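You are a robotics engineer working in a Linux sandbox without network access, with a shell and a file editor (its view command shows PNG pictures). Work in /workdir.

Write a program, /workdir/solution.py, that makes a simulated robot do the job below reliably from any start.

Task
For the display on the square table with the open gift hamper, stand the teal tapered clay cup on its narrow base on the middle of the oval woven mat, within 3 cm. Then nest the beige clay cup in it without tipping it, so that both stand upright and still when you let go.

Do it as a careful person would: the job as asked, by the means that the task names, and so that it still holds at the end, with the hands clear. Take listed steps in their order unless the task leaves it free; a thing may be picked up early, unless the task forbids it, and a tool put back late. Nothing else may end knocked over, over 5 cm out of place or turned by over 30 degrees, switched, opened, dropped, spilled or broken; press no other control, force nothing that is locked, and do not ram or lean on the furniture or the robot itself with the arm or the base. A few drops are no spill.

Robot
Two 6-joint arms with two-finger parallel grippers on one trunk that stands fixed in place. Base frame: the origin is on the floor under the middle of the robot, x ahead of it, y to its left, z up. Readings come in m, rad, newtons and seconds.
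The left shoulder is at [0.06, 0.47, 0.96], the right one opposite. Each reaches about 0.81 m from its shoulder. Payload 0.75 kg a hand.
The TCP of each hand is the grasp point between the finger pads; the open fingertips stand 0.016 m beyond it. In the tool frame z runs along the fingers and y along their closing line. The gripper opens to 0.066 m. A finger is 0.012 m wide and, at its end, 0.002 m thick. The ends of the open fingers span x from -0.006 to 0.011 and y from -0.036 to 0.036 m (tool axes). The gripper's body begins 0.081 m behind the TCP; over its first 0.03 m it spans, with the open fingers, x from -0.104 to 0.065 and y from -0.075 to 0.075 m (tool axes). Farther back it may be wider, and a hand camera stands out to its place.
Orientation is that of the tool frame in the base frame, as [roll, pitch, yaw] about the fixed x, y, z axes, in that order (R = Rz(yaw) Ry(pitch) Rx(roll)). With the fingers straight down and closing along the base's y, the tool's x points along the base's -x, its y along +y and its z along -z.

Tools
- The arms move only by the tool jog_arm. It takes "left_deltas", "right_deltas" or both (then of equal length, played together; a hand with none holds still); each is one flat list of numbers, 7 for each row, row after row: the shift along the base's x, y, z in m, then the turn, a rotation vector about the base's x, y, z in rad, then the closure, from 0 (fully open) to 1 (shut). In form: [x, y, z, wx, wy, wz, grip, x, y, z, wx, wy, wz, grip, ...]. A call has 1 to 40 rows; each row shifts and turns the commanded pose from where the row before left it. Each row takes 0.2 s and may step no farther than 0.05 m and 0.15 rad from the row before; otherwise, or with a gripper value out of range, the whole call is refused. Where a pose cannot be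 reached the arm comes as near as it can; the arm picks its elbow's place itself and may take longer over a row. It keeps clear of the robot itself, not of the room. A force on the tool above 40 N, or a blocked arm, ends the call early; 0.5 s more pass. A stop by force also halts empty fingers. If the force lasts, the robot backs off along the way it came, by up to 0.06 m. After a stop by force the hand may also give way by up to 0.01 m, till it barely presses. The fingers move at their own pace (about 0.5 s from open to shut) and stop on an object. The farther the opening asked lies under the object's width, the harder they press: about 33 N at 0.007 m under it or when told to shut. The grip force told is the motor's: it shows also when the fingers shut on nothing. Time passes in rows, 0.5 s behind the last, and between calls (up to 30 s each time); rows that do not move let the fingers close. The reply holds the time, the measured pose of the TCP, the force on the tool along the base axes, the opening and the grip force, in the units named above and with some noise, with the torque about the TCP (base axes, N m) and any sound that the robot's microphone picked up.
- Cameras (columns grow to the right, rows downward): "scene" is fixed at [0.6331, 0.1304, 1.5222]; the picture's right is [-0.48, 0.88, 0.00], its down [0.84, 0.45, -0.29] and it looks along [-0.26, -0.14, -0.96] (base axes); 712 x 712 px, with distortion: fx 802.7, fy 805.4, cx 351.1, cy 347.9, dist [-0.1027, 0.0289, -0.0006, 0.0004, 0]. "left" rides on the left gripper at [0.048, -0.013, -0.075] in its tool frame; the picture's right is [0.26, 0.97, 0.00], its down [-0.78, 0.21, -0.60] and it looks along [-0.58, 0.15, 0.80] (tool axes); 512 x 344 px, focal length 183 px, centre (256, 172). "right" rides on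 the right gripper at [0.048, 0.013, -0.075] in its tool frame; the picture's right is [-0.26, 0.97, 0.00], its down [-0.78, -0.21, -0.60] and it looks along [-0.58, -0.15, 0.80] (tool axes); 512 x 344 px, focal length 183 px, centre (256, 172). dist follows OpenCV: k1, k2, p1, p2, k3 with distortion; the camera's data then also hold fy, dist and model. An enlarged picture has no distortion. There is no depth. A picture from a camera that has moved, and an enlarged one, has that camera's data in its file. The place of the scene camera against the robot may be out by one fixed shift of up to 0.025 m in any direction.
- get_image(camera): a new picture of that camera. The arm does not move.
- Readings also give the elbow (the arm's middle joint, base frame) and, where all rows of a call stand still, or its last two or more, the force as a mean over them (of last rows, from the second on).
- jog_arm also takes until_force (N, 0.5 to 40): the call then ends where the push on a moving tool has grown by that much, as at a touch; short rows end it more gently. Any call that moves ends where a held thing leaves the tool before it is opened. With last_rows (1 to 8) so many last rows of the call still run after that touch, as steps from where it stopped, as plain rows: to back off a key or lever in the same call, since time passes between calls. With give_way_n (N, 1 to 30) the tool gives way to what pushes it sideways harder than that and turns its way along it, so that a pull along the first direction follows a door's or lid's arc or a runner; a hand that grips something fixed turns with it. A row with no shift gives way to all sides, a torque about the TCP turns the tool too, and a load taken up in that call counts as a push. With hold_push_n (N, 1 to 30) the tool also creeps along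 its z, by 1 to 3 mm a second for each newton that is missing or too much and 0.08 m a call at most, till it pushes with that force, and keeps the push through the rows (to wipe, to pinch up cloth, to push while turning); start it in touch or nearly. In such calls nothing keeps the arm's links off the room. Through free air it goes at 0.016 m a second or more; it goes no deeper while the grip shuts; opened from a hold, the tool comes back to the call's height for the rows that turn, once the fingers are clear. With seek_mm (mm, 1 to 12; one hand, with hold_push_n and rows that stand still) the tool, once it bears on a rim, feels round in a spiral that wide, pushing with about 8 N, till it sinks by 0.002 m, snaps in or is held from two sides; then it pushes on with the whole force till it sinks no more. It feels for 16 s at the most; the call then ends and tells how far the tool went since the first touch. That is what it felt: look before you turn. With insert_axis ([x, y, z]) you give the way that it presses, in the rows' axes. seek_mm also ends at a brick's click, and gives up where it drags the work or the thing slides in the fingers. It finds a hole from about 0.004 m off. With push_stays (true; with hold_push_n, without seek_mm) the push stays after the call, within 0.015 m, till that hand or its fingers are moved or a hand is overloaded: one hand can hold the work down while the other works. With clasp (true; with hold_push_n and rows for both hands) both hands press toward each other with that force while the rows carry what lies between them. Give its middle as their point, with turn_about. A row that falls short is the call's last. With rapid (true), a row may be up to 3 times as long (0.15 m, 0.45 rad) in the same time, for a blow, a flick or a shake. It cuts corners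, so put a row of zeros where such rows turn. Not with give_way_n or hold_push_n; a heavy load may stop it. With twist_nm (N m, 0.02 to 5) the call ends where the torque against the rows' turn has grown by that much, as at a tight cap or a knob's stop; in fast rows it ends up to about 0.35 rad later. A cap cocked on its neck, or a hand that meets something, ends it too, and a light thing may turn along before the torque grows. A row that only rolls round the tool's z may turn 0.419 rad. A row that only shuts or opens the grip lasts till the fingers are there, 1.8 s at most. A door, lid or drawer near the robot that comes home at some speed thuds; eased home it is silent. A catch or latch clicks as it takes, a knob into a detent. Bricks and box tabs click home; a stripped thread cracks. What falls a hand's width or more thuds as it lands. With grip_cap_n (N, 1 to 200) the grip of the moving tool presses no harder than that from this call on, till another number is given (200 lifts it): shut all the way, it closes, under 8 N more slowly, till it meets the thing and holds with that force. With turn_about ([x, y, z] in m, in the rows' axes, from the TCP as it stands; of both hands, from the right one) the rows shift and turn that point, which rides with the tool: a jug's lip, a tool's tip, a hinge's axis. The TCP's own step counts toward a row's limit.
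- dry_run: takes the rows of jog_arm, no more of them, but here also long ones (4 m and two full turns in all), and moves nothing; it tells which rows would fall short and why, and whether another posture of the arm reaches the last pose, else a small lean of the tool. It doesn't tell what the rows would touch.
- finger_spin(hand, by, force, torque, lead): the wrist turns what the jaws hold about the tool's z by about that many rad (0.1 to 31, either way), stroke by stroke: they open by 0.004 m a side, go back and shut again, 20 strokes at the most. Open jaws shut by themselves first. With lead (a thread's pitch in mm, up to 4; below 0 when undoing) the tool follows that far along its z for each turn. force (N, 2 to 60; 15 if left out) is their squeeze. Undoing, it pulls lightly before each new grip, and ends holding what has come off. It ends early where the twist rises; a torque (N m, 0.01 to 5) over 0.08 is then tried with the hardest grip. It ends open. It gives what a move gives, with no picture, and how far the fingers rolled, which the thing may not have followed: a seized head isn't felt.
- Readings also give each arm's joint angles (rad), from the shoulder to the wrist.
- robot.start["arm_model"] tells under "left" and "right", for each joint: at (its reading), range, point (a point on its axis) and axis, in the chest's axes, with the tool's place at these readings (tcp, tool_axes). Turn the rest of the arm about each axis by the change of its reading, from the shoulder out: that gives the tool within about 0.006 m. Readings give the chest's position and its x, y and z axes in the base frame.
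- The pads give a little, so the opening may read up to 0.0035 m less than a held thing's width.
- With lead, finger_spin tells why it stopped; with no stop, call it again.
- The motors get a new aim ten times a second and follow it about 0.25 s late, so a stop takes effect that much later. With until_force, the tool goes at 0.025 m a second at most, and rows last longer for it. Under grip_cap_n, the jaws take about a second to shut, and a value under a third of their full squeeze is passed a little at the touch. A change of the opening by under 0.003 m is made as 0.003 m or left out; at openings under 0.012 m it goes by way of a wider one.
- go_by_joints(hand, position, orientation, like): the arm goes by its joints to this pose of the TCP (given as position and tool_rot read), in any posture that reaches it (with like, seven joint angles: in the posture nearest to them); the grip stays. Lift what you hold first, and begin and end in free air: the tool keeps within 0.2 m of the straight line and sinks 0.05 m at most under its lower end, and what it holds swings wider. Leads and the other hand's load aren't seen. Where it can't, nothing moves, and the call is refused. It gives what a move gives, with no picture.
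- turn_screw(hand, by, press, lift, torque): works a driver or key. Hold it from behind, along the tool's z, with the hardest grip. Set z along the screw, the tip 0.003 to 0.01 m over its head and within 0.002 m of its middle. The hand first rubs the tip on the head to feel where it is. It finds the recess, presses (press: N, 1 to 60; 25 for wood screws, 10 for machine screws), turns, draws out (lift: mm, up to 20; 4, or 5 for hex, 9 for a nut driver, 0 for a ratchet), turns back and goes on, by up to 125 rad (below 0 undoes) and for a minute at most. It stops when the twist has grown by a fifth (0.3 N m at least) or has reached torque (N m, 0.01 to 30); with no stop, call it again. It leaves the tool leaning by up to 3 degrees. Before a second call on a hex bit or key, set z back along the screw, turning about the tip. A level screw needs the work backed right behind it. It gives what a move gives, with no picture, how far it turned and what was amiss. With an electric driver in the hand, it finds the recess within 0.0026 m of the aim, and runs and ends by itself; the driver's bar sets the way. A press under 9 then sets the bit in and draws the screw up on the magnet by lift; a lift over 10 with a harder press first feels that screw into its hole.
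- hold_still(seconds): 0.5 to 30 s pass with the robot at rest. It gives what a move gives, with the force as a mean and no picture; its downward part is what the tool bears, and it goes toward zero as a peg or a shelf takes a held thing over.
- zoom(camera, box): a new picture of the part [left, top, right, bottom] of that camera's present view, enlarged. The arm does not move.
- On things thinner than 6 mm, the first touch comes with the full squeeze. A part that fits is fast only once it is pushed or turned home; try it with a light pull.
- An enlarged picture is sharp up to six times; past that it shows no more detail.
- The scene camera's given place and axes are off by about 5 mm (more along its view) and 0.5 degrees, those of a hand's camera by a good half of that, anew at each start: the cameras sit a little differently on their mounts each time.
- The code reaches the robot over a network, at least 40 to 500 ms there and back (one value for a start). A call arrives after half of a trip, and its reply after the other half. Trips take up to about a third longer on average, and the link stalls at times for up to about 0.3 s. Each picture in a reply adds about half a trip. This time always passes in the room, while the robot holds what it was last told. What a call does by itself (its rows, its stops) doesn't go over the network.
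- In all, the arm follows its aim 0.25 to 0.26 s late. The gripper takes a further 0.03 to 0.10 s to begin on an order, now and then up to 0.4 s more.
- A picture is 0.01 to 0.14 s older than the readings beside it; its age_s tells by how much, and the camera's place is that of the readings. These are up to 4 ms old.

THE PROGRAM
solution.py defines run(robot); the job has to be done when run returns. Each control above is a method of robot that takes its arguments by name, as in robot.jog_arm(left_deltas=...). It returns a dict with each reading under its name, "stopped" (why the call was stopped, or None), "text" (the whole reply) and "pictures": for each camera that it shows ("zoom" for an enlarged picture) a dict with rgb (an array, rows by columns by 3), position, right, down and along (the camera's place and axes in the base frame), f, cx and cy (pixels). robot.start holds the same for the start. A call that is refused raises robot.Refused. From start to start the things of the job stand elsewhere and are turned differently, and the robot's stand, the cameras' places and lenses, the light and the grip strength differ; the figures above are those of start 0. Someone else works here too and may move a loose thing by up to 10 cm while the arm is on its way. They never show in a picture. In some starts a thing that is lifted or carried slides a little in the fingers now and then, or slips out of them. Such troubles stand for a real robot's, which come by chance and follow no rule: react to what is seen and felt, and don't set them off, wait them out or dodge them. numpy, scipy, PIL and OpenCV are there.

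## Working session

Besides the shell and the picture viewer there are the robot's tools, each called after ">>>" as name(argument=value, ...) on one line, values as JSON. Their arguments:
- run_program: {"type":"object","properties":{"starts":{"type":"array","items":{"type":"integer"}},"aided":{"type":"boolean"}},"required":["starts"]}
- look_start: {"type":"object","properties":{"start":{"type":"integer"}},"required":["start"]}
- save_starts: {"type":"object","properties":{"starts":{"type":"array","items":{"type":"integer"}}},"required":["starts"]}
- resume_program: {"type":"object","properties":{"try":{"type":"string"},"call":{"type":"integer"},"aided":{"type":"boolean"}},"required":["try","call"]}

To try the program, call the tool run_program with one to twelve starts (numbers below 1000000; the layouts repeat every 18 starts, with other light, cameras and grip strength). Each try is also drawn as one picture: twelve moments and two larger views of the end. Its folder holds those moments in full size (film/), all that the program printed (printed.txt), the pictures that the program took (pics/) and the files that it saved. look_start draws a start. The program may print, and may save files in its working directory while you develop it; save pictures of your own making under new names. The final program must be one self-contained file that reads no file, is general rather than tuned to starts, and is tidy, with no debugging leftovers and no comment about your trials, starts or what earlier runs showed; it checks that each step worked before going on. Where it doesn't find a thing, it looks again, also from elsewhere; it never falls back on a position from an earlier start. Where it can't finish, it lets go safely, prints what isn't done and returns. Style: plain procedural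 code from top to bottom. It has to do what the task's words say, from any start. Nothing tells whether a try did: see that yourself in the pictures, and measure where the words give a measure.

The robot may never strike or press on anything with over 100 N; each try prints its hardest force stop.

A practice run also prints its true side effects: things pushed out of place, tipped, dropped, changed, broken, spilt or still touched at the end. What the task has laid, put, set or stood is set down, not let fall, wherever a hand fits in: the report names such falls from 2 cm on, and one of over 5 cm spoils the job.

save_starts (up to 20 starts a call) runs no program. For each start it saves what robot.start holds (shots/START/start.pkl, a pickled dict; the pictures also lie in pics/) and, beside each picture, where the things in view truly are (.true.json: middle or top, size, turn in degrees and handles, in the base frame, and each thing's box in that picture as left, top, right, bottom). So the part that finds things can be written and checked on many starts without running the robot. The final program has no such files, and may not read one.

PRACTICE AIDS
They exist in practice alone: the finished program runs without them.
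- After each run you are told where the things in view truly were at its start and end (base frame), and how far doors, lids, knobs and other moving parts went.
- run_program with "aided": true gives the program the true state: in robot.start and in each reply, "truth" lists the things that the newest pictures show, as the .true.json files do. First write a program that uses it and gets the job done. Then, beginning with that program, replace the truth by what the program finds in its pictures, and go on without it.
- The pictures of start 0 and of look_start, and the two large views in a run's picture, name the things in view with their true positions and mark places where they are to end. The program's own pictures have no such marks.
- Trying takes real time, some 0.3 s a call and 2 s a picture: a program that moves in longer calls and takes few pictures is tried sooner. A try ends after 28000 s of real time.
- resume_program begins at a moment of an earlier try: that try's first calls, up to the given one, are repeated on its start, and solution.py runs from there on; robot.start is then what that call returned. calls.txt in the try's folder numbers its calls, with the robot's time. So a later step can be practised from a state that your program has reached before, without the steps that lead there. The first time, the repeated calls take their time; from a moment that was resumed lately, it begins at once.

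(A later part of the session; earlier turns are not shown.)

```bash
cd /workdir && ls && wc -l src/*.py && cat dev/build.sh && cat src/a_head.py src/b_see.py
```

```text
__pycache__
dev
pics
runs
shots
solution.py
src
src_013
src_014
start0
view
  152 src/a_head.py
  401 src/b_see.py
  183 src/c_plan.py
   81 src/d_move.py
  449 src/e_job.py
 1266 total
#!/bin/bash
cd /workdir; cat src/[a-y]_*.py > dev/sol.py
if [ "$1" = final ]; then cp dev/sol.py solution.py; elif [ -n "$1" ]; then cat dev/sol.py $1 > solution.py; fi
"""Stand the teal clay cup on the middle of the woven mat, then nest the beige cup in it."""
import cv2
import numpy as np
from scipy.ndimage import map_coordinates
from scipy.spatial.transform import Rotation

HANDS = ("left", "right")
UP = np.array([0.0, 0.0, 1.0])

# Sizes of the furniture and the things, in m.
TABLE_TOP = 0.62
TABLE_REACH = 0.42  # no part of the table lies farther from the hamper
MAT_HALF = (0.154, 0.088)
MAT_THICK = 0.006
CUP_HEIGHT = 0.081
RIM_RADIUS = 0.0387
WALL_RADIUS = 0.034
WALL_LEAN = np.radians(5)
CUP_MOUTH = (0.0365, 0.0)  # each ring: radius, height from the top
CUP_LIP = (RIM_RADIUS, -0.0012)
CUP_WALL = ((0.0206, -0.081), (0.0328, -0.0415), (0.0365, -0.008))
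CUP_FLOOR = (0.0185, -0.077)
SEAT_RISE = 0.035  # of one rim over the other, fully nested
LEDGE_RISE = 0.044  # where the cups, not being quite round, catch on each other
CAUGHT_RISE = (SEAT_RISE + LEDGE_RISE) / 2
CUP_SIDES = 10  # so many times in a full turn does one cup fit the other
HOLDER_RADIUS = 0.045
STICK_HEIGHT = 0.168
STICK_SWAY = 0.022
CARTON_HALF = (0.0275, 0.013, 0.1175)
HAMPER_HALF = (0.145, 0.1, 0.0525)

# Upright bodies to keep clear of: x and y on their thing, half sizes, rounding, height over the table.
COLUMNS = {
    "hamper": ((0, 0, 0.145, 0.1, 0, 0.105), (0, 0, 0.135, 0.09, 0, 0.15),
               (0, 0.0325, 0.135, 0.0675, 0, 0.21), (0, 0.0925, 0.148, 0.0425, 0, 0.285)),
    "carton": ((0, 0, *CARTON_HALF[:2], 0, 2 * CARTON_HALF[2]),),
    "holder": ((0, 0, 0, 0, HOLDER_RADIUS, 0.036), (0, 0, 0, 0, STICK_SWAY, STICK_HEIGHT)),
}
ROBOT_PLATE = (0, 0, 0, 0.17, 0.6, 0, 0.83)  # x, y, turn, half sizes, rounding, top

# The hand as balls in the tool's axes: x, y, z, radius. A finger's y counts from its pad.
FINGER_BALLS = ((0.002, 0.002, 0.011, 0.007), (0.002, 0.007, -0.01, 0.012),
                (0.002, 0.013, -0.03, 0.015), (0.001, 0.017, -0.055, 0.019))
BODY_BALLS = ([(x, y, -0.085, 0.018) for x in (-0.015, 0.007) for y in np.linspace(-0.06, 0.06, 6)]
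              + [(x, 0, -0.107, 0.031) for x in (-0.088, -0.07)]
              + [(0.052, y, -0.08, 0.017) for y in (-0.012, 0.012)]
              + [(0, 0, z, 0.042) for z in (-0.12, -0.16, -0.2)])
FOREARM_RADIUS = 0.045
FULL_OPENING = 0.066

# Choices for the motions, in m and rad.
OPENING = 0.044
LOOSE = 0.03
GRIP_DEPTH = 0.012
TIP_ROOM = 0.028  # of wall under the grasp point that the fingertips need
HOVER = 0.09
LIFT = 0.028
OVER_RIM = 0.106  # of the beige rim over the teal one, to pass clear of it
TURNING_RISE = 0.064
ENTRY_RISE = 0.047
RELEASE_RISE = 0.037
TOUCH = 5.0  # N
FRICTION = 6.0  # N, the least that the joints are taken to show on the way down
FORBIDDEN = 100
TRAVEL_HEIGHT = 1.15  # of the wrist
PARK = (1.31, 0.28, 1.2)  # the arm's inward turn, the wrist's distance from the shoulder and its bend
LOOKOUTS = ((0.95, 0.42, 1.4), (0.65, 0.51, 1.75))

# How far a hand may be from where it is taken to be, in rad and m: at first, and after a long way.
FIRST_DOUBT = (0.06, 0.025)
TRAVEL_DOUBT = (0.04, 0.013)

# How far a cup may be from a guess: along x, y and z in m, in tilt about x and y in rad.
DOUBTS = {
    "mapping": (0.015, 0.015, 0.035, 0.04, 0.04),
    "standing": (0.015, 0.015, 0.009, 0.08, 0.08),
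    "near": (0.006, 0.006, 0.005, 0.02, 0.02),
    "released": (0.006, 0.006, 0.009, 0.06, 0.06),
    "under": (0.009, 0.009, 0.004, 0.012, 0.012),
    "nested": (0.02, 0.02, 0.012, 0.1, 0.1),
    "held": (0.004, 0.002, 0.008, 0.035, 0.06),  # y is the closing line
    "slid": (0.01, 0.005, 0.014, 0.1, 0.25),
}

# A finger's sections in the tool's axes: z, span in x, span outward from the pad.
FINGER_SECTIONS = ((0.017, (-0.006, 0.011), (-0.001, 0.004)), (-0.03, (-0.012, 0.016), (-0.001, 0.027)),
                   (-0.06, (-0.016, 0.019), (-0.001, 0.035)))

# Middle and spread of each colour in log(red / green) and log(green / blue).
COLOURS = {
    "teal": ((-0.70, 0.02), (0.42, 0.22)),
    "beige": ((0.22, 0.40), (0.12, 0.16)),
    "white": ((0.03, 0.13), (0.11, 0.11)),
    "green": ((-0.17, 0.45), (0.19, 0.24)),
    "red": ((0.82, 0.52), (0.20, 0.22)),
    "woven": ((0.46, 0.52), (0.20, 0.24)),
    "olive": ((0.19, 0.64), (0.10, 0.17)),
    "ochre": ((0.45, 1.25), (0.30, 0.45)),
}
THING_COLOURS = {"hamper": "red", "mat": "woven", "carton": "green", "holder": "white", "teal": "teal", "beige": "beige"}


# ---------------------------------------------------------------- geometry

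def unit(v):
    return v / np.maximum(np.linalg.norm(v, axis=-1, keepdims=True), 1e-9)


def turned(vector):
    """Rotation matrices of rotation vectors."""
    vector = np.asarray(vector, float)
    return Rotation.from_rotvec(vector.reshape(-1, 3)).as_matrix().reshape(vector.shape + (3,))


def turn_between(a, b):
    """Rotation vector that takes the axes a to the axes b."""
    return Rotation.from_matrix(b @ a.T).as_rotvec()


def righting(axis):
    """Rotation vector that makes a nearly upright axis vertical."""
    across = np.cross(axis, UP)
    return unit(across) * np.arctan2(np.linalg.norm(across), axis[2])


def ring(radius, height, count):
    angle = np.linspace(0, 2 * np.pi, count, endpoint=False)
    return np.c_[radius * np.cos(angle), radius * np.sin(angle), np.full(count, height)]


def lattice(*axes):
    return np.stack(np.meshgrid(*axes, indexing="ij"), -1).reshape(-1, len(axes))


def level_distance(a, b):
    return np.linalg.norm((a - b)[..., :2], axis=-1)


def climb(score, start, spread, rounds=10, count=160):
    """Best parameters near start, by cross-entropy search; score takes many rows at once."""
    rng = np.random.default_rng(0)
    mean, cover = np.zeros(len(start)), np.eye(len(start))
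    for _ in range(rounds):
        tries = rng.multivariate_normal(mean, cover, count)
        best = tries[np.argsort(-score(start + tries * spread))[:count // 8]]
        cover = 0.35 * cover + 0.65 * (best - mean).T @ (best - mean) / len(best)
        mean = best.mean(0)
    found = start + mean * spread
    return found, score(found[None])[0]


# ---------------------------------------------------------------- pictures

def project(view, points):
    rel = points - view["position"]
    depth = np.maximum(rel @ view["along"], 1e-3)
    x, y = rel @ view["right"] / depth, rel @ view["down"] / depth
    if view.get("dist") is not None:
        k1, k2, p1, p2, k3 = view["dist"]
        r = x * x + y * y
        gain = 1 + r * (k1 + r * (k2 + r * k3))
        x, y = (x * gain + 2 * p1 * x * y + p2 * (r + 2 * x * x),
                y * gain + 2 * p2 * x * y + p1 * (r + 2 * y * y))
    pixels = np.stack([view["cx"] + view["f"] * x, view["cy"] + view.get("fy", view["f"]) * y], -1)
    return np.clip(pixels - 0.5, -9000, 9000)


def rays(view, pixels):
    lens = np.array([[view["f"], 0, view["cx"]], [0, view.get("fy", view["f"]), view["cy"]], [0, 0, 1.0]])
    flat = cv2.undistortPoints(np.array(pixels, float).reshape(-1, 1, 2) + 0.5, lens, view.get("dist"))[:, 0]
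    return flat[:, :1] * view["right"] + flat[:, 1:] * view["down"] + view["along"]


def on_plane(view, pixels, height):
    """Points at a height that the pixels look at."""
    ways = rays(view, pixels)
    return view["position"] + ways * (height - view["position"][2]) / np.minimum(ways[:, 2:], -1e-3)


def sample(field, pixels):
    return map_coordinates(field, [pixels[..., 1], pixels[..., 0]], order=1)


def blurred(field, sigma):
    return cv2.GaussianBlur(field.astype(np.float32), (0, 0), sigma)


def hide(view, points):
    """Leave out the part of a picture that the convex body of these points covers."""
    hull = cv2.convexHull(project(view, points).round().astype(np.int32))
    cv2.fillConvexPoly(view["free"], hull, 0.0)
    cv2.polylines(view["free"], [hull], True, 0.0, 5)


def prepare(picture):
    """A picture with its colour ratios, its edges at two scales and a mask of what may be used."""
    view = dict(picture)
    rgb = np.asarray(picture["rgb"], np.float32)
    soft = blurred(rgb, 1.0) + 4
    view["ratios"] = np.log(soft[..., :2] / soft[..., 1:])
    view["bright"] = soft.mean(2)
    view["free"] = np.ones(rgb.shape[:2], np.float32)
    view["edges"] = []
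    for sigma in (2.0, 0.9):
        lifted = blurred(np.sqrt(rgb / 255), sigma)
        gx, gy = np.gradient(lifted, axis=1), np.gradient(lifted, axis=0)
        size = np.sqrt((gx * gx + gy * gy).sum(2)) + 1e-6
        scale = size * (np.sqrt(blurred(size * size, 3 * sigma)) + 0.012 / sigma)
        view["edges"].append(((gy * gy - gx * gx).sum(2) / scale, -2 * (gx * gy).sum(2) / scale))
    return view


def likeness(view, colour):
    """Per pixel, from 0 to 1, how well it matches a colour."""
    middle, spread = COLOURS[colour]
    off = (((view["ratios"] - middle) / spread) ** 2).sum(2)
    return view["free"] / (1 + off ** 3)


def edge_match(view, scale, starts, ends):
    """How strongly the picture shows an edge along each short line in space."""
    a, b = project(view, starts), project(view, ends)
    middle, (dx, dy) = (a + b) / 2, np.moveaxis(unit(b - a), -1, 0)
    even, odd = view["edges"][scale]
    match = sample(even, middle) * (dx * dx - dy * dy) + sample(odd, middle) * 2 * dx * dy
    return match * sample(view["free"], middle)


# ---------------------------------------------------------------- cups in pictures
# A cup is a dict: "rim" is the middle of its top, "axis" points from its base to there,
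# and "shown" is how far down its wall can be seen.

def upright(rim, shown=CUP_HEIGHT):
    return {"rim": np.array(rim, float), "axis": UP, "shown": shown}


def cup_points(cup, local):
    return cup["rim"] + local @ turned(righting(cup["axis"]))


def cup_body(cup, count=24):
    return cup_points(cup, np.vstack([ring(*section, count) for section in CUP_WALL + (CUP_LIP, CUP_MOUTH)]))


def cup_lines(view, cup):
    """The lines of a cup that a camera sees, from the middle of its rim: starts, ends and weights."""
    eye = (view["position"] - cup["rim"]) @ turned(righting(cup["axis"])).T

    def through(points, radius, height):
        crossing = points + (eye - points) * (height - points[:, 2:]) / (eye[2] - points[:, 2:])
        return np.linalg.norm(crossing[:, :2], axis=1) < radius

    mouth, lip, floor = ring(*CUP_MOUTH, 56), ring(*CUP_LIP, 56), ring(*CUP_FLOOR, 24)
    parts = [(loop[seen], np.roll(loop, -1, 0)[seen], weight) for loop, seen, weight in (
        (mouth, np.ones(56, bool), 1.0), (lip, ~through(lip, CUP_MOUTH[0] + 0.0005, 0), 1.0),
        (floor, through(floor, CUP_MOUTH[0] - 0.002, 0), 0.5))]
    body = np.vstack([ring(*section, 36) for section in CUP_WALL])
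    hull = body[cv2.convexHull(project(view, cup_points(cup, body)).astype(np.float32), returnPoints=False)[:, 0]]
    for a, b in zip(hull, np.roll(hull, -1, 0)):
        steps = np.linspace(a, b, 2 + int(np.linalg.norm(b - a) / 0.005))
        middles = (steps[1:] + steps[:-1]) / 2
        seen = ~through(middles, RIM_RADIUS + 0.001, CUP_LIP[1]) & (middles[:, 2] > -cup["shown"] - 0.001)
        parts.append((steps[:-1][seen], steps[1:][seen], 1.0))
    starts, ends = (cup_points(cup, np.vstack([part[k] for part in parts])) - cup["rim"] for k in (0, 1))
    weights = np.concatenate([np.full(len(a), weight) for a, _, weight in parts])
    return starts, ends, weights / weights.sum()


def fit_cup(view, tint, guess, doubt, heading, start):
    """Fit a cup's lines to a picture, from a start for its rim.

    doubt tells how far off the guess may be: along axes turned by the heading, and in tilt about the level two.
    """
    axes = turned(heading * UP).T
    found = np.r_[axes @ (start - guess["rim"]), 0, 0]

    def posed(x):
        return dict(guess, rim=guess["rim"] + x[:3] @ axes, axis=turned(x[3:] @ axes[:2]) @ guess["axis"])

    for scale, spread in ((0, [0.004, 0.004, 0.005, 0.07, 0.07]), (1, [0.001, 0.001, 0.002, 0.03, 0.03])):
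        starts, ends, weights = cup_lines(view, posed(found))

        def score(x):
            turn = turned((found[3:] - x[:, 3:]) @ axes[:2])
            a, b = (guess["rim"] + x[:, None, :3] @ axes + points @ turn for points in (starts, ends))
            stray = (x / doubt) ** 2
            return edge_match(view, scale, a, b) @ weights - 0.008 * (stray + stray ** 2).sum(1)

        found, value = climb(score, found, np.minimum(doubt, spread), rounds=12, count=200)
    cup = dict(posed(found), value=value)
    mouth, lip, inside = (cup_points(cup, ring(*section, 56)) for section in (CUP_MOUTH, CUP_LIP, (0.034, 0)))
    cup["seen"] = sample(view["free"], project(view, mouth)).mean()
    edges = np.maximum(*[edge_match(view, 1, loop, np.roll(loop, -1, 0)) for loop in (mouth, lip)])
    cup["sharp"] = edges.mean() / max(cup["seen"], 0.01)
    spots = project(view, np.vstack([(mouth + lip) / 2, inside]))
    cup["tint"] = sample(tint, spots).sum() / max(sample(view["free"], spots).sum(), 1)
    return cup


def convincing(cup):
    return cup["seen"] > 0.25 and cup["sharp"] > 0.7 and cup["tint"] > 0.15


def round_places(view, tint, radius, places, count):
    """Those of the places, a few apart, that look most like the middle of a tinted, level circle."""
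    edge = ring(radius, 0, 28)
    inside = np.vstack([ring(radius * 0.93, 0, 14), ring(radius * 0.75, 0, 10)])
    colour = sample(tint, project(view, places[:, None] + inside)).mean(1)
    keep = np.argsort(-colour)[:6000]
    places = places[keep]
    match = edge_match(view, 0, places[:, None] + edge, places[:, None] + np.roll(edge, -1, 0)).mean(1)
    value = np.maximum(match, 0) * (0.15 + colour[keep])
    best = []
    for _ in range(count):
        k = np.argmax(value)
        best.append((places[k], value[k]))
        value = np.where(np.linalg.norm(places - places[k], axis=1) < 0.009, -1, value)
    return best


def spot_cup(view, colour, guess, state, heading=0.0):
    """Search a picture for a cup near a guess. None where it isn't there."""
    tint, doubt = likeness(view, colour), np.array(DOUBTS[state])
    steps = lattice(*[np.linspace(-1.5 * d, 1.5 * d, 1 + 2 * int(1.5 * d / step)) for d, step in zip(doubt, (0.002, 0.002, 0.005))])
    places = round_places(view, tint, RIM_RADIUS - 0.001, guess["rim"] + steps @ turned(heading * UP).T, 3)
    fits = [fit_cup(view, tint, guess, doubt, heading, start) for start in [guess["rim"]] + [place for place, _ in places]]
    return max(filter(convincing, fits), key=lambda cup: cup["value"], default=None)


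def nest_rise(view, inner):
    """How far the inner cup's rim stands over the teal lip round it, seen from the side. None where that lip doesn't show."""
    eye = view["position"] - inner["rim"]
    angles = np.arctan2(eye[1], eye[0]) + np.linspace(-1.3, 1.3, 41)
    arc = np.c_[np.cos(angles), np.sin(angles), np.zeros(len(angles))]
    rises = np.arange(0.026, 0.066, 0.0005)
    mouth = inner["rim"] - rises[:, None, None] * inner["axis"] + CUP_MOUTH[0] * arc
    teal = np.clip((0.1 - view["ratios"][..., 0]) / 0.4, 0, 1) * view["free"]
    under, over = (sample(teal, project(view, mouth + height * UP)).mean(1) for height in (-0.0015, 0.0015))
    return rises[np.argmax(under - over)] if np.max(under - over) > 0.25 else None


# ---------------------------------------------------------------- the display in the scene picture
# The other things are [x, y, turn] on the table.

def placed(pose, points):
    pose = np.asarray(pose)
    foot = np.stack([pose[..., 0], pose[..., 1], np.full(pose.shape[:-1], TABLE_TOP)], -1)
    return foot[..., None, :] + points @ np.swapaxes(turned(pose[..., 2:] * UP), -1, -2)


def table_places(view, height, step, hamper=None):
    """Places at a height all over a picture or, given the hamper, on the table round it."""
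    rows, columns = view["free"].shape
    corners = on_plane(view, lattice([0, columns], [0, rows]), height)
    low, high = np.maximum(corners.min(0), -1.0), np.minimum(corners.max(0), 1.0)
    places = lattice(np.arange(low[0], high[0], step), np.arange(low[1], high[1], step), [height])
    return places if hamper is None else places[level_distance(places, hamper) < TABLE_REACH]


def fit_thing(view, field, groups, places, turns, outline=None):
    """Pose at which weighted groups of points gather most of a field and an outline lies on edges."""
    if not len(places):
        return None, 0.0
    points = np.vstack([group for group, _ in groups])
    weights = np.concatenate([np.full(len(group), weight / len(group)) for group, weight in groups])
    pixel = (view["position"][2] - TABLE_TOP) / view["f"]
    coarse, fine = blurred(field, 0.005 / pixel), blurred(field, 0.002 / pixel)
    poses = np.vstack([np.c_[places[:, :2], np.full(len(places), turn)] for turn in turns])

    def score(x, source, scale):
        value = sample(source, project(view, placed(x, points))) @ weights
        if outline is None:
            return value
        line = placed(x, outline)
        return value + 0.5 * edge_match(view, scale, line[:, :-1], line[:, 1:]).mean(1)

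    value = np.concatenate([score(part, coarse, 0) for part in np.array_split(poses, 1 + len(poses) // 1000)])
    fits = []
    for _ in range(6):
        k = np.argmax(value)
        pose, _ = climb(lambda x: score(x, coarse, 0), poses[k], np.array([0.008, 0.008, 0.12]), 5, 100)
        fits.append(climb(lambda x: score(x, fine, 1), pose, np.array([0.002, 0.002, 0.02]), 5, 100))
        value[(level_distance(poses, poses[k]) < 0.025) & (np.cos(poses[:, 2] - poses[k, 2]) > 0.9)] = -9
    return max(fits, key=lambda fit: fit[1])


def frame_line(half_x, half_y, height, count):
    """Points along a level rectangle, from its back left corner by way of the front."""
    corners = np.array([[-1, 1, 1], [-1, -1, 1], [1, -1, 1], [1, 1, 1], [-1, 1, 1]]) * [half_x, half_y, height]
    return np.vstack([np.linspace(a, b, count, endpoint=False) for a, b in zip(corners, corners[1:])] + [corners[:1]])


def hamper_lid():
    lid = lattice(np.linspace(-0.13, 0.13, 6), [0.0], np.linspace(0.13, 0.28, 4))
    lid[:, 1] = 0.05 + 0.23 * lid[:, 2]
    return lid


def find_hamper(view, _):
    """The red box by its rim, its opening and the lid that leans at its back, away from the robot."""
    red = likeness(view, "red")
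    solid = cv2.morphologyEx((red > 0.5).astype(np.uint8), cv2.MORPH_OPEN, np.ones((5, 5)))
    count, _, stats, middles = cv2.connectedComponentsWithStats(solid)
    if count < 2:
        return None
    x, y, z = HAMPER_HALF
    near = on_plane(view, middles[1 + np.argmax(stats[1:, cv2.CC_STAT_AREA])], TABLE_TOP + 3 * z)[0]
    places = table_places(view, TABLE_TOP, 0.012)
    rim = frame_line(x - 0.003, y - 0.003, 2 * z, 12)[4:33]
    opening = lattice(np.linspace(-0.11, 0.11, 6), [-0.082, -0.07, -0.04], [2 * z])
    before = lattice(np.linspace(-0.11, 0.11, 6), [-y - 0.015, -y - 0.04], [0.0])
    pose, value = fit_thing(view, cv2.dilate(red, np.ones((3, 3))),
                            ((rim, 1.0), (opening, -0.8), (before, -0.8), (hamper_lid(), 0.4)),
                            places[level_distance(places, near) < 0.2],
                            np.arctan2(-near[0], near[1]) + np.linspace(-1, 1, 21), rim)
    return pose if value > 0.6 else None


def find_mat(view, hamper):
    shade = np.log(view["bright"])
    weave = np.clip(blurred(np.abs(shade - blurred(shade, 2.5)), 3) / 0.03 - 0.5, 0, 1)
    woven = likeness(view, "woven")
    field = woven * (1.5 * weave - 0.5) - np.maximum(likeness(view, "olive"), likeness(view, "ochre")) * (1 - woven)
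    oval = ring(1, 1, 40) * [*MAT_HALF, MAT_THICK]
    outward = unit(oval / np.square([*MAT_HALF, np.inf]))
    middle = np.vstack([oval[::2] * [0.3, 0.3, 1], oval[::2] * [0.65, 0.65, 1]])
    places = table_places(view, TABLE_TOP, 0.012, hamper)
    pose, value = fit_thing(view, field, ((middle, 0.3), (oval - 0.004 * outward, 0.35), (oval + 0.004 * outward, -0.35)),
                            places[sample(blurred(field, 25), project(view, places)) > 0],
                            np.arange(0, np.pi, np.pi / 16))
    return pose if value > 0.27 else None


def find_carton(view, hamper):
    """The tall green incense box that stands on the table."""
    green = likeness(view, "green")
    x, y, z = CARTON_HALF
    top, body = (lattice(np.linspace(-x, x, 4) * 0.8, [-0.6 * y, 0.6 * y], heights)
                 for heights in ([2 * z], np.linspace(0.01, 1.7 * z, 6)))
    places = table_places(view, TABLE_TOP + 2 * z, 0.005, hamper)
    pose, value = fit_thing(view, green, ((top, 0.6), (body, 0.4)), places[sample(green, project(view, places)) > 0.5],
                            np.arange(0, np.pi, np.pi / 10), frame_line(x, y, 2 * z, 5))
    return pose if value > 0.8 else None


def find_holder(view, hamper):
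    """The white dish that holds the incense stick."""
    tint = likeness(view, "white") * np.clip(view["bright"] / 60 - 1, 0, 1)
    (place, value), = round_places(view, tint, HOLDER_RADIUS, table_places(view, TABLE_TOP + 0.015, 0.003, hamper), 1)
    return np.r_[place[:2], 0.0] if value > 0.3 else None


def hide_hamper(view, hamper):
    x, y, z = HAMPER_HALF
    hide(view, placed(hamper, np.vstack([lattice([-x, x], [-y, y], [0, 2 * z]), hamper_lid()])))


# ---------------------------------------------------------------- where a hand truly is
# The readings are off by some degrees and up to a few cm from the scene camera's map. The straight
# lines of the room give the hand camera's turn, and the outlines of the mapped things its place.

def hide_fingers(view, position, axes, opening):
    for side in (-1, 1):
        corners = np.vstack([lattice(x, side * (opening / 2 + np.array(y)), [z]) for z, x, y in FINGER_SECTIONS])
        hide(view, position + corners @ axes.T)
    view["free"][-36:] = 0
    view["free"][[0, -1]] = view["free"][:, [0, -1]] = 0


def straight_lines(view):
    """Of each straight edge: the normal of its plane through the camera, its way in that plane, its length."""
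    grey = (16 * np.sqrt(np.asarray(view["rgb"], np.float32)).mean(2)).clip(0, 255).astype(np.uint8)
    found = cv2.createLineSegmentDetector().detect(grey)[0]
    ends = np.zeros((0, 2, 2)) if found is None else found.reshape(-1, 2, 2)
    length = np.linalg.norm(ends[:, 1] - ends[:, 0], axis=1)
    keep = (length > 12) & (sample(view["free"], np.linspace(ends[:, 0], ends[:, 1], 5)).mean(0) > 0.7)
    first, last = (rays(view, np.vstack([ends[keep, k], [0, 0]]))[:-1] for k in (0, 1))
    normal = unit(np.cross(first, last))
    return normal, np.cross(normal, unit(first + last)), length[keep]


def line_support(lines, directions, width):
    """How much of the straight edges runs along one of some directions in space."""
    normal, way, length = lines
    off = np.arctan2(abs(directions @ normal.T), abs(directions @ way.T)).min(-2)
    return (np.sqrt(length) / (1 + (off / (width * (0.004 + 0.35 / length))) ** 2) ** 2).sum(-1)


def find_room_turn(view, mat):
    """The direction of the table's edges and the walls, which the mat lies along."""
    turns = mat[2] + np.arange(-0.15, 0.15, 0.003)
    sides = np.swapaxes(turned(turns[:, None] * UP), 1, 2)[:, :2]
    return turns[np.argmax(line_support(straight_lines(view), sides, 2.0) * (1 - 20 * (turns - mat[2]) ** 2))]


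def find_turn_error(lines, directions, doubt):
    """The rotation vector that puts a camera right, by the straight lines that run in known directions."""
    def score(x, width):
        return line_support(lines, directions @ turned(x), width) - 3 * ((x / doubt) ** 2).sum(1)

    tries = lattice(*[np.linspace(-2 * doubt, 2 * doubt, 17)] * 3)
    value = np.concatenate([score(part, 1.5) for part in np.array_split(tries, 8)])
    return climb(lambda x: score(x, 1.0), tries[np.argmax(value)], np.full(3, 0.01), 8, 80)


def box_lines(view, pose, half):
    """Points along those edges of a box on the table that face a camera."""
    eye = (view["position"] - placed(pose, UP[None] * half[2])[0]) @ turned(pose[2] * UP)
    lines = []
    for axis in range(3):
        for signs in lattice([-1, 1], [-1, 1]):
            corner = np.insert(signs, axis, 0) * half
            if np.any(np.delete(eye / np.where(corner, corner, 1), axis) > 1):
                reach = np.eye(3)[axis] * half[axis]
                line = np.linspace(corner - reach, corner + reach, 2 + int(2 * half[axis] / 0.012))
                lines.append(placed(pose, line + UP * half[2]))
    return lines


def outlines(view, things, cups):
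    """For each mapped thing: the picture where it has that thing's colour, and short lines along the thing, from the camera."""
    lines = {name: [cup_points(cup, ring(RIM_RADIUS, 0, 24))[np.r_[:24, 0]]] for name, cup in cups.items()}
    for name, loop in (("holder", ring(HOLDER_RADIUS, 0.015, 24)), ("mat", ring(1, 1, 56) * [*MAT_HALF, MAT_THICK])):
        if name in things:
            lines[name] = [placed(things[name], np.vstack([loop, loop[:1]]))]
    for name, half in (("hamper", HAMPER_HALF), ("carton", CARTON_HALF)):
        if name in things:
            lines[name] = box_lines(view, things[name], np.array(half))
    parts = []
    for name, group in lines.items():
        starts, ends = (np.vstack([line[part] for line in group]) - view["position"] for part in (np.s_[:-1], np.s_[1:]))
        ahead = starts @ view["along"] > 0.04
        tint = blurred(cv2.dilate(likeness(view, THING_COLOURS[name]), np.ones((7, 7))), 2)
        parts.append((dict(view, position=np.zeros(3), free=view["free"] * np.clip(0.1 + 1.5 * tint, 0, 1)),
                      starts[ahead], ends[ahead]))
    return parts


def find_place_error(lines, directions, parts, turn, doubt):
    """The rotation vector and the shift that put a camera right, by the straight lines and the outlines together."""
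    def score(turns, shifts):
        axes = turned(turns)
        match = sum(edge_match(view, 0, (starts - shifts[:, None]) @ axes, (ends - shifts[:, None]) @ axes).sum(1)
                    for view, starts, ends in parts)
        stray = ((turns / doubt[:3]) ** 2).sum(1) + ((shifts / doubt[3:]) ** 2).sum(1)
        return match + 0.5 * line_support(lines, directions @ axes, 1.0) - 2 * stray

    tries = lattice(*[np.arange(-2 * d, 2 * d + 1e-6, step) for d, step in zip(doubt[3:], (0.004, 0.004, 0.006))])
    value = np.concatenate([score(turn[None], part) for part in np.array_split(tries, 1 + len(tries) // 500)])
    found, _ = climb(lambda x: score(x[:, :3], x[:, 3:]), np.r_[turn, tries[np.argmax(value)]],
                     np.minimum(doubt, np.repeat([0.015, 0.004], 3)), 12, 160)
    return found[:3], found[3:]
```

```bash
cd /workdir && cat src/c_plan.py src/d_move.py
```

```text
# ---------------------------------------------------------------- reach and room
# A stance is where the wrist is (heading and distance from the shoulder, height) and its three joint angles.

def read_pose(reading, hand):
    return np.array(reading[hand + "_position"]), Rotation.from_euler("xyz", reading[hand + "_tool_rot"]).as_matrix()


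def describe_arm(start, hand):
    """An arm's sizes and its camera's mount; shift and skew take its readings to the map."""
    model = start["arm_model"][hand]
    shoulder, elbow, wrist = np.array(model["point"])[[1, 3, 5]]
    upper, fore, palm = np.linalg.norm([elbow - shoulder, wrist - elbow, model["tcp"] - wrist], axis=1)
    position, axes = read_pose(start, hand)
    camera = start["pictures"][hand]
    mount = np.array([camera["position"] - position, camera["right"], camera["down"], camera["along"]]) @ axes
    return {"shoulder": shoulder + start["chest position"], "upper": upper, "fore": fore, "palm": palm,
            "mount": mount, "shift": np.zeros(3), "skew": np.eye(3), "closure": 0.0, "doubt": FIRST_DOUBT, "failed": []}


def forearm(arm, stance):
    """The wrist's place, the forearm's axes (z along it) and the upper arm's rise."""
    heading, out, height = stance[..., 0], stance[..., 1], stance[..., 2] - arm["shoulder"][2]
    span, slope = np.hypot(out, height), np.arctan2(height, out)
    rise, drop = (np.arccos(np.clip((a * a + span * span - b * b) / (2 * a * span), -1, 1))
                  for a, b in ((arm["upper"], arm["fore"]), (arm["fore"], arm["upper"])))
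    axes = turned(heading[..., None] * UP) @ turned((np.pi / 2 + drop - slope)[..., None] * [0, 1, 0])
    reach = np.stack([out * np.cos(heading), out * np.sin(heading), height], -1)
    return arm["shoulder"] + arm["shift"] + reach, axes, slope + rise


def stance_of(arm, position, axes):
    axes = arm["skew"].T @ axes
    wrist = position - arm["shift"] - arm["palm"] * axes[..., 2]
    x, y, _ = np.moveaxis(wrist - arm["shoulder"], -1, 0)
    place = np.stack([np.arctan2(y, x), np.hypot(x, y), wrist[..., 2]], -1)
    m = np.swapaxes(forearm(arm, place)[1], -1, -2) @ axes
    return np.concatenate([place, np.stack([np.arctan2(m[..., 1, 2], m[..., 0, 2]), np.arccos(m[..., 2, 2].clip(-1, 1)),
                                            np.arctan2(m[..., 2, 1], -m[..., 2, 0])], -1)], -1)


def pose_of(arm, stance):
    wrist, axes, _ = forearm(arm, stance)
    axes = axes @ turned(stance[..., 3:4] * UP) @ turned(stance[..., 4:5] * [0, 1, 0]) @ turned(stance[..., 5:] * UP)
    return wrist + arm["palm"] * axes[..., 2], arm["skew"] @ axes


def overhead(arm, position, axes):
    """The pose at travel height from which the hand comes down to a pose."""
    stance = stance_of(arm, position, axes)
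    stance[..., 1], stance[..., 2] = stance[..., 1].clip(0.28, 0.52), TRAVEL_HEIGHT
    return forearm(arm, stance)[0] + arm["palm"] * axes[..., 2] @ arm["skew"]


def ease(arm, position, axes):
    """How far poses are, in rad, from the joints' limits, a stretched arm and a straight wrist."""
    stance = stance_of(arm, position, axes)
    _, out, height, roll, pitch, spin = np.moveaxis(stance, -1, 0)
    slack = arm["upper"] + arm["fore"] - np.hypot(out, height - arm["shoulder"][2])
    return np.min([forearm(arm, stance)[2] - 0.16, 5 * (slack - 0.012), 4 * (out - 0.14), 2.9 - abs(roll),
                   2.9 - abs(spin), pitch - 0.25, 2.15 - pitch], 0)


def obstacles(job, without):
    """Columns round all that stands on the table, but for cups at the given places, and round the robot's plate."""
    columns = [ROBOT_PLATE]
    for name, parts in COLUMNS.items():
        if name in job["things"]:
            pose = job["things"][name]
            for x, y, *sizes, top in parts:
                columns.append((*placed(pose, np.array([[x, y, 0]]))[0, :2], pose[2], *sizes, TABLE_TOP + top))
    for cup in job["cups"].values():
        if level_distance(cup["rim"], np.array(without)).min() > 0.03:
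            columns.append((*cup["rim"][:2], 0, 0, 0, RIM_RADIUS, cup["rim"][2]))
    return np.array(columns)


def room(columns, middles, radii):
    """The least gap between a group of balls and the columns."""
    x, y, turn, half_x, half_y, rounding, top = columns.T
    dx, dy = middles[..., :1] - x, middles[..., 1:2] - y
    along = abs(dx * np.cos(turn) + dy * np.sin(turn)) - half_x
    across = abs(dy * np.cos(turn) - dx * np.sin(turn)) - half_y
    beside = np.hypot(along.clip(0), across.clip(0)) + np.maximum(along, across).clip(max=0) - rounding
    over = middles[..., 2:] - top
    gap = np.hypot(beside.clip(0), over.clip(0)) + np.maximum(beside, over).clip(max=0)
    return (gap.min(-1) - radii).min(-1)


def hand_room(columns, arm, position, axes, opening):
    fingers = np.array(FINGER_BALLS) + [0, opening / 2, 0, 0]
    balls = np.vstack([fingers, fingers * [1, -1, 1, 1], BODY_BALLS])
    middles = position[..., None, :] + balls[:, :3] @ np.swapaxes(axes, -1, -2)
    wrist, along, _ = forearm(arm, stance_of(arm, position, axes))
    sleeve = wrist[..., None, :] - np.linspace(0.05, 0.25, 5)[:, None] * along[..., None, :, 2]
    return np.minimum(room(columns, middles, balls[:, 3]), room(columns, sleeve, FOREARM_RADIUS))


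def cup_room(columns, rim):
    """The gap beside and under an upright cup."""
    return room(columns, rim[..., None, :] + cup_body(upright(np.zeros(3)), 16), 0.0)


def strain(gap, leeway):
    """A cost that rises as room and reach run out; from FORBIDDEN on, the motion is not to be made."""
    return (3 * (1 - gap / 0.035).clip(0) ** 2 + 8 * (1 - gap / 0.015).clip(0) ** 2 + 3 * (1 - leeway / 0.3).clip(0) ** 2
            + FORBIDDEN * ((gap < 0.003) | (leeway < 0)))


# ---------------------------------------------------------------- plans
# A cup is wider than the gripper, so it is taken by its wall. A grip is the side of the hand that
# the cup is on, the hand's tilt about its closing line, and its heading.

def pinch(rim, side, tilt, heading):
    side, tilt, heading = (np.asarray(value, float)[..., None] for value in (side, tilt, heading))
    level = turned(heading * UP)
    axes = level @ turned(side * [WALL_LEAN, 0, 0]) @ turned((np.pi - tilt) * [0, 1, 0])
    return rim - side * WALL_RADIUS * level[..., 1] - GRIP_DEPTH * UP, axes


def pinch_on(cup, grip):
    """The pose of a grip on a cup as it leans, shallower where little of its wall shows."""
    position, axes = pinch(max(GRIP_DEPTH + TIP_ROOM - cup["shown"], 0) * UP, *grip)
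    return cup_points(cup, position), turned(-righting(cup["axis"])) @ axes


def visit_cost(columns, arm, position, axes):
    """Cost of coming down to poses from travel height with open fingers."""
    hover = position + HOVER * UP
    line = np.concatenate([np.linspace(position, hover, 4), np.linspace(hover, overhead(arm, hover, axes), 6)[1:]])
    axes = np.broadcast_to(axes, line.shape + (3,))
    return strain(hand_room(columns, arm, line, axes, OPENING).min(0), ease(arm, line, axes).min(0))


def carry_way(start, end, lift, bow):
    """Places of a cup's rim from over its start to the end, bowed to one side."""
    first, last = start + lift * UP, end + max(start[2] + lift - end[2], 0) * UP
    middle = np.r_[(first + last)[:2] / 2, last[2]] + bow * np.cross(UP, end - start)
    return np.vstack([np.linspace(first, middle, 5), np.linspace(middle, last, 5)[1:]])


def plan_move(job, colour, end, over):
    """The cheapest way to take a cup, carry its rim to some way over the end and set it down there.

    A grip near to how a hand now is comes cheaper, one near to a failed one dearer.
    """
    start = job["cups"][colour]["rim"]
    columns, others = obstacles(job, [start]), obstacles(job, [start, end])
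    leaves_nest = start[2] > TABLE_TOP + CUP_HEIGHT + 0.025 and level_distance(start, end) > 0.02
    ways = [(carry_way(start, end + over * UP, leaves_nest * (CUP_HEIGHT - SEAT_RISE) + lift, bow), 12 * lift + 2 * abs(bow))
            for lift in (LIFT, 0.06, 0.1, 0.18) for bow in (0, -0.1, 0.1, -0.2, 0.2)]
    ways = [(way, cost + 6 * (1 - cup_room(others, way[1:-1]).min() / 0.02).clip(0) ** 2) for way, cost in ways]
    ways = sorted(ways, key=lambda way: way[1])[:4]
    headings = np.radians(np.arange(-180, 180, 6))
    grips = lattice([-1, 1], np.radians(np.arange(-21, 45, 7)), headings)
    side, tilt, _ = grips[::len(headings)].T
    turns = (headings[None] - headings[:, None] + np.pi) % (2 * np.pi) - np.pi
    grip_axes = pinch(start, *grips.T)[1].reshape(-1, len(headings), 3, 3)
    options = []
    for hand, arm in job["arms"].items():
        take, leave = (visit_cost(obstacles(job, [start, rim]), arm, *pinch(rim, *grips.T)).reshape(-1, len(headings))
                       for rim in (start, end))
        if job["working"]:
            change = np.linalg.norm(grip_axes - hand_pose(job, hand)[1], axis=(2, 3))
            take += 0.2 * (change + (change > 0.2)) if hand == job["working"] else 1.0
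        for axes in arm["failed"]:
            take += 0.6 * (np.linalg.norm(grip_axes - axes, axis=(2, 3)) < 0.5)
        liking = 4 * (tilt - 0.2) ** 2 + 0.15 * (side * arm["mount"][0, 1] > 0)
        cost = liking[:, None, None] + take[:, :, None] + leave[:, None, :] + 0.4 * turns ** 2
        k, a, b = np.unravel_index(np.argsort(cost, None)[:150], cost.shape)
        if cost.min() >= FORBIDDEN:
            continue
        for way, way_cost in ways:
            for lateness in (0.6, 1, 2):
                along = headings[a, None] + turns[a, b, None] * np.linspace(0, 1, len(way)) ** lateness
                poses = pinch(way, side[k, None], tilt[k, None], along)
                total = cost[k, a, b] + way_cost + strain(hand_room(columns, arm, *poses, 0.0).min(1), ease(arm, *poses).min(1))
                total += FORBIDDEN * (abs(np.diff(stance_of(arm, *poses)[..., 3:], axis=1)).max((1, 2)) > 0.7)
                n = np.argmin(total)
                options.append({"cost": total[n], "hand": hand, "grip": (side[k[n]], tilt[k[n]], headings[a[n]]),
                                "way": way, "axes": poses[1][n]})
    return min((option for option in options if option["cost"] < FORBIDDEN), key=lambda option: option["cost"], default=None)


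# ---------------------------------------------------------------- motions

def hand_pose(job, hand):
    position, axes = read_pose(job["reading"], hand)
    return position + job["arms"][hand]["shift"], job["arms"][hand]["skew"] @ axes


def jog(job, hand, poses, pace):
    """Lead the hand through poses, from where it is read to be. False where it was stopped."""
    position, axes = hand_pose(job, hand)
    rows = []
    for goal, goal_axes in poses:
        shift, turn = goal - position, turn_between(axes, goal_axes)
        count = 1 + int(max(np.linalg.norm(shift) / pace, np.linalg.norm(turn) / min(5 * pace, 0.14)))
        rows += [[*shift / count, *turn / count, job["arms"][hand]["closure"]]] * count
        position, axes = goal, goal_axes
    for k in range(0, len(rows), 40):
        job["reading"] = job["robot"].jog_arm(**{hand + "_deltas": np.ravel(rows[k:k + 40]).tolist()})
        if job["reading"]["stopped"]:
            return False
    return True


def settle(job, hand, position, axes, near=0.002, pace=0.012, push=18):
    """Go straight to a pose, then make up for what the soft joints fall short by.

    A hand that ends a little low is left so, as it would first take up slack and then jump up.
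    It goes no lower once it meets the given push.
    """
    for _ in range(4):
        now, now_axes = hand_pose(job, hand)
        miss = position - now
        miss[2] *= not 0 < miss[2] < 0.007
        if np.linalg.norm(miss) + 0.05 * np.linalg.norm(turn_between(now_axes, axes)) < near:
            break
        blocked = miss[2] < 0 and job["reading"][hand + "_contact_force"][2] > push
        if blocked or not jog(job, hand, [(now + miss, axes)], pace):
            return False
    return np.linalg.norm(hand_pose(job, hand)[0] - position) < 0.02


def creep(job, hand, position, axes):
    """Rise or sink to a pose in short steps, so that the joints' slack can't throw the hand aside. False where it is blocked."""
    way = np.sign(position[2] - hand_pose(job, hand)[0][2])
    for _ in range(25):
        height = hand_pose(job, hand)[0][2]
        rest = way * (position[2] - height)
        if rest < 0.001:
            return True
        blocked = not -4 * FRICTION < job["reading"][hand + "_contact_force"][2] < TOUCH + FRICTION
        if blocked or not jog(job, hand, [(np.r_[position[:2], height + way * min(rest, 0.004)], axes)], 0.012):
            break
    return False


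def set_fingers(job, hand, opening):
    job["arms"][hand]["closure"] = 1 - opening / FULL_OPENING
    job["reading"] = job["robot"].jog_arm(**{hand + "_deltas": [0, 0, 0, 0, 0, 0, job["arms"][hand]["closure"]] * 2})


def travel(job, hand, position, axes):
    """Rise to travel height, swing over with the wrist bent, and come down to a pose."""
    arm = job["arms"][hand]
    here, here_axes = hand_pose(job, hand)
    clear = here + UP * np.clip(TABLE_TOP + CUP_HEIGHT + HOVER - here[2], 0, HOVER)
    stances = [stance_of(arm, overhead(arm, p, a), a) for p, a in ((clear, here_axes), (position, axes))]
    steps = 2 + int(np.max(abs(stances[1] - stances[0]) / [0.085, 0.04, 0.04, 0.12, 0.12, 0.12]))
    swing = list(zip(*pose_of(arm, np.linspace(*stances, steps))))
    return jog(job, hand, [(clear, here_axes)] + swing + [(position, axes)], 0.04)


def high_pose(arm, inward, out, bend):
    return pose_of(arm, np.array([-np.sign(arm["shoulder"][1]) * inward, out, TRAVEL_HEIGHT + 0.03, 0, bend, 0]))


def park(job, hand):
    """Fold an arm in front of the chest, out of the scene camera's view of the table."""
    position, axes = high_pose(job["arms"][hand], *PARK)
    return np.linalg.norm(hand_pose(job, hand)[0] - position) < 0.04 or travel(job, hand, position, axes)
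```

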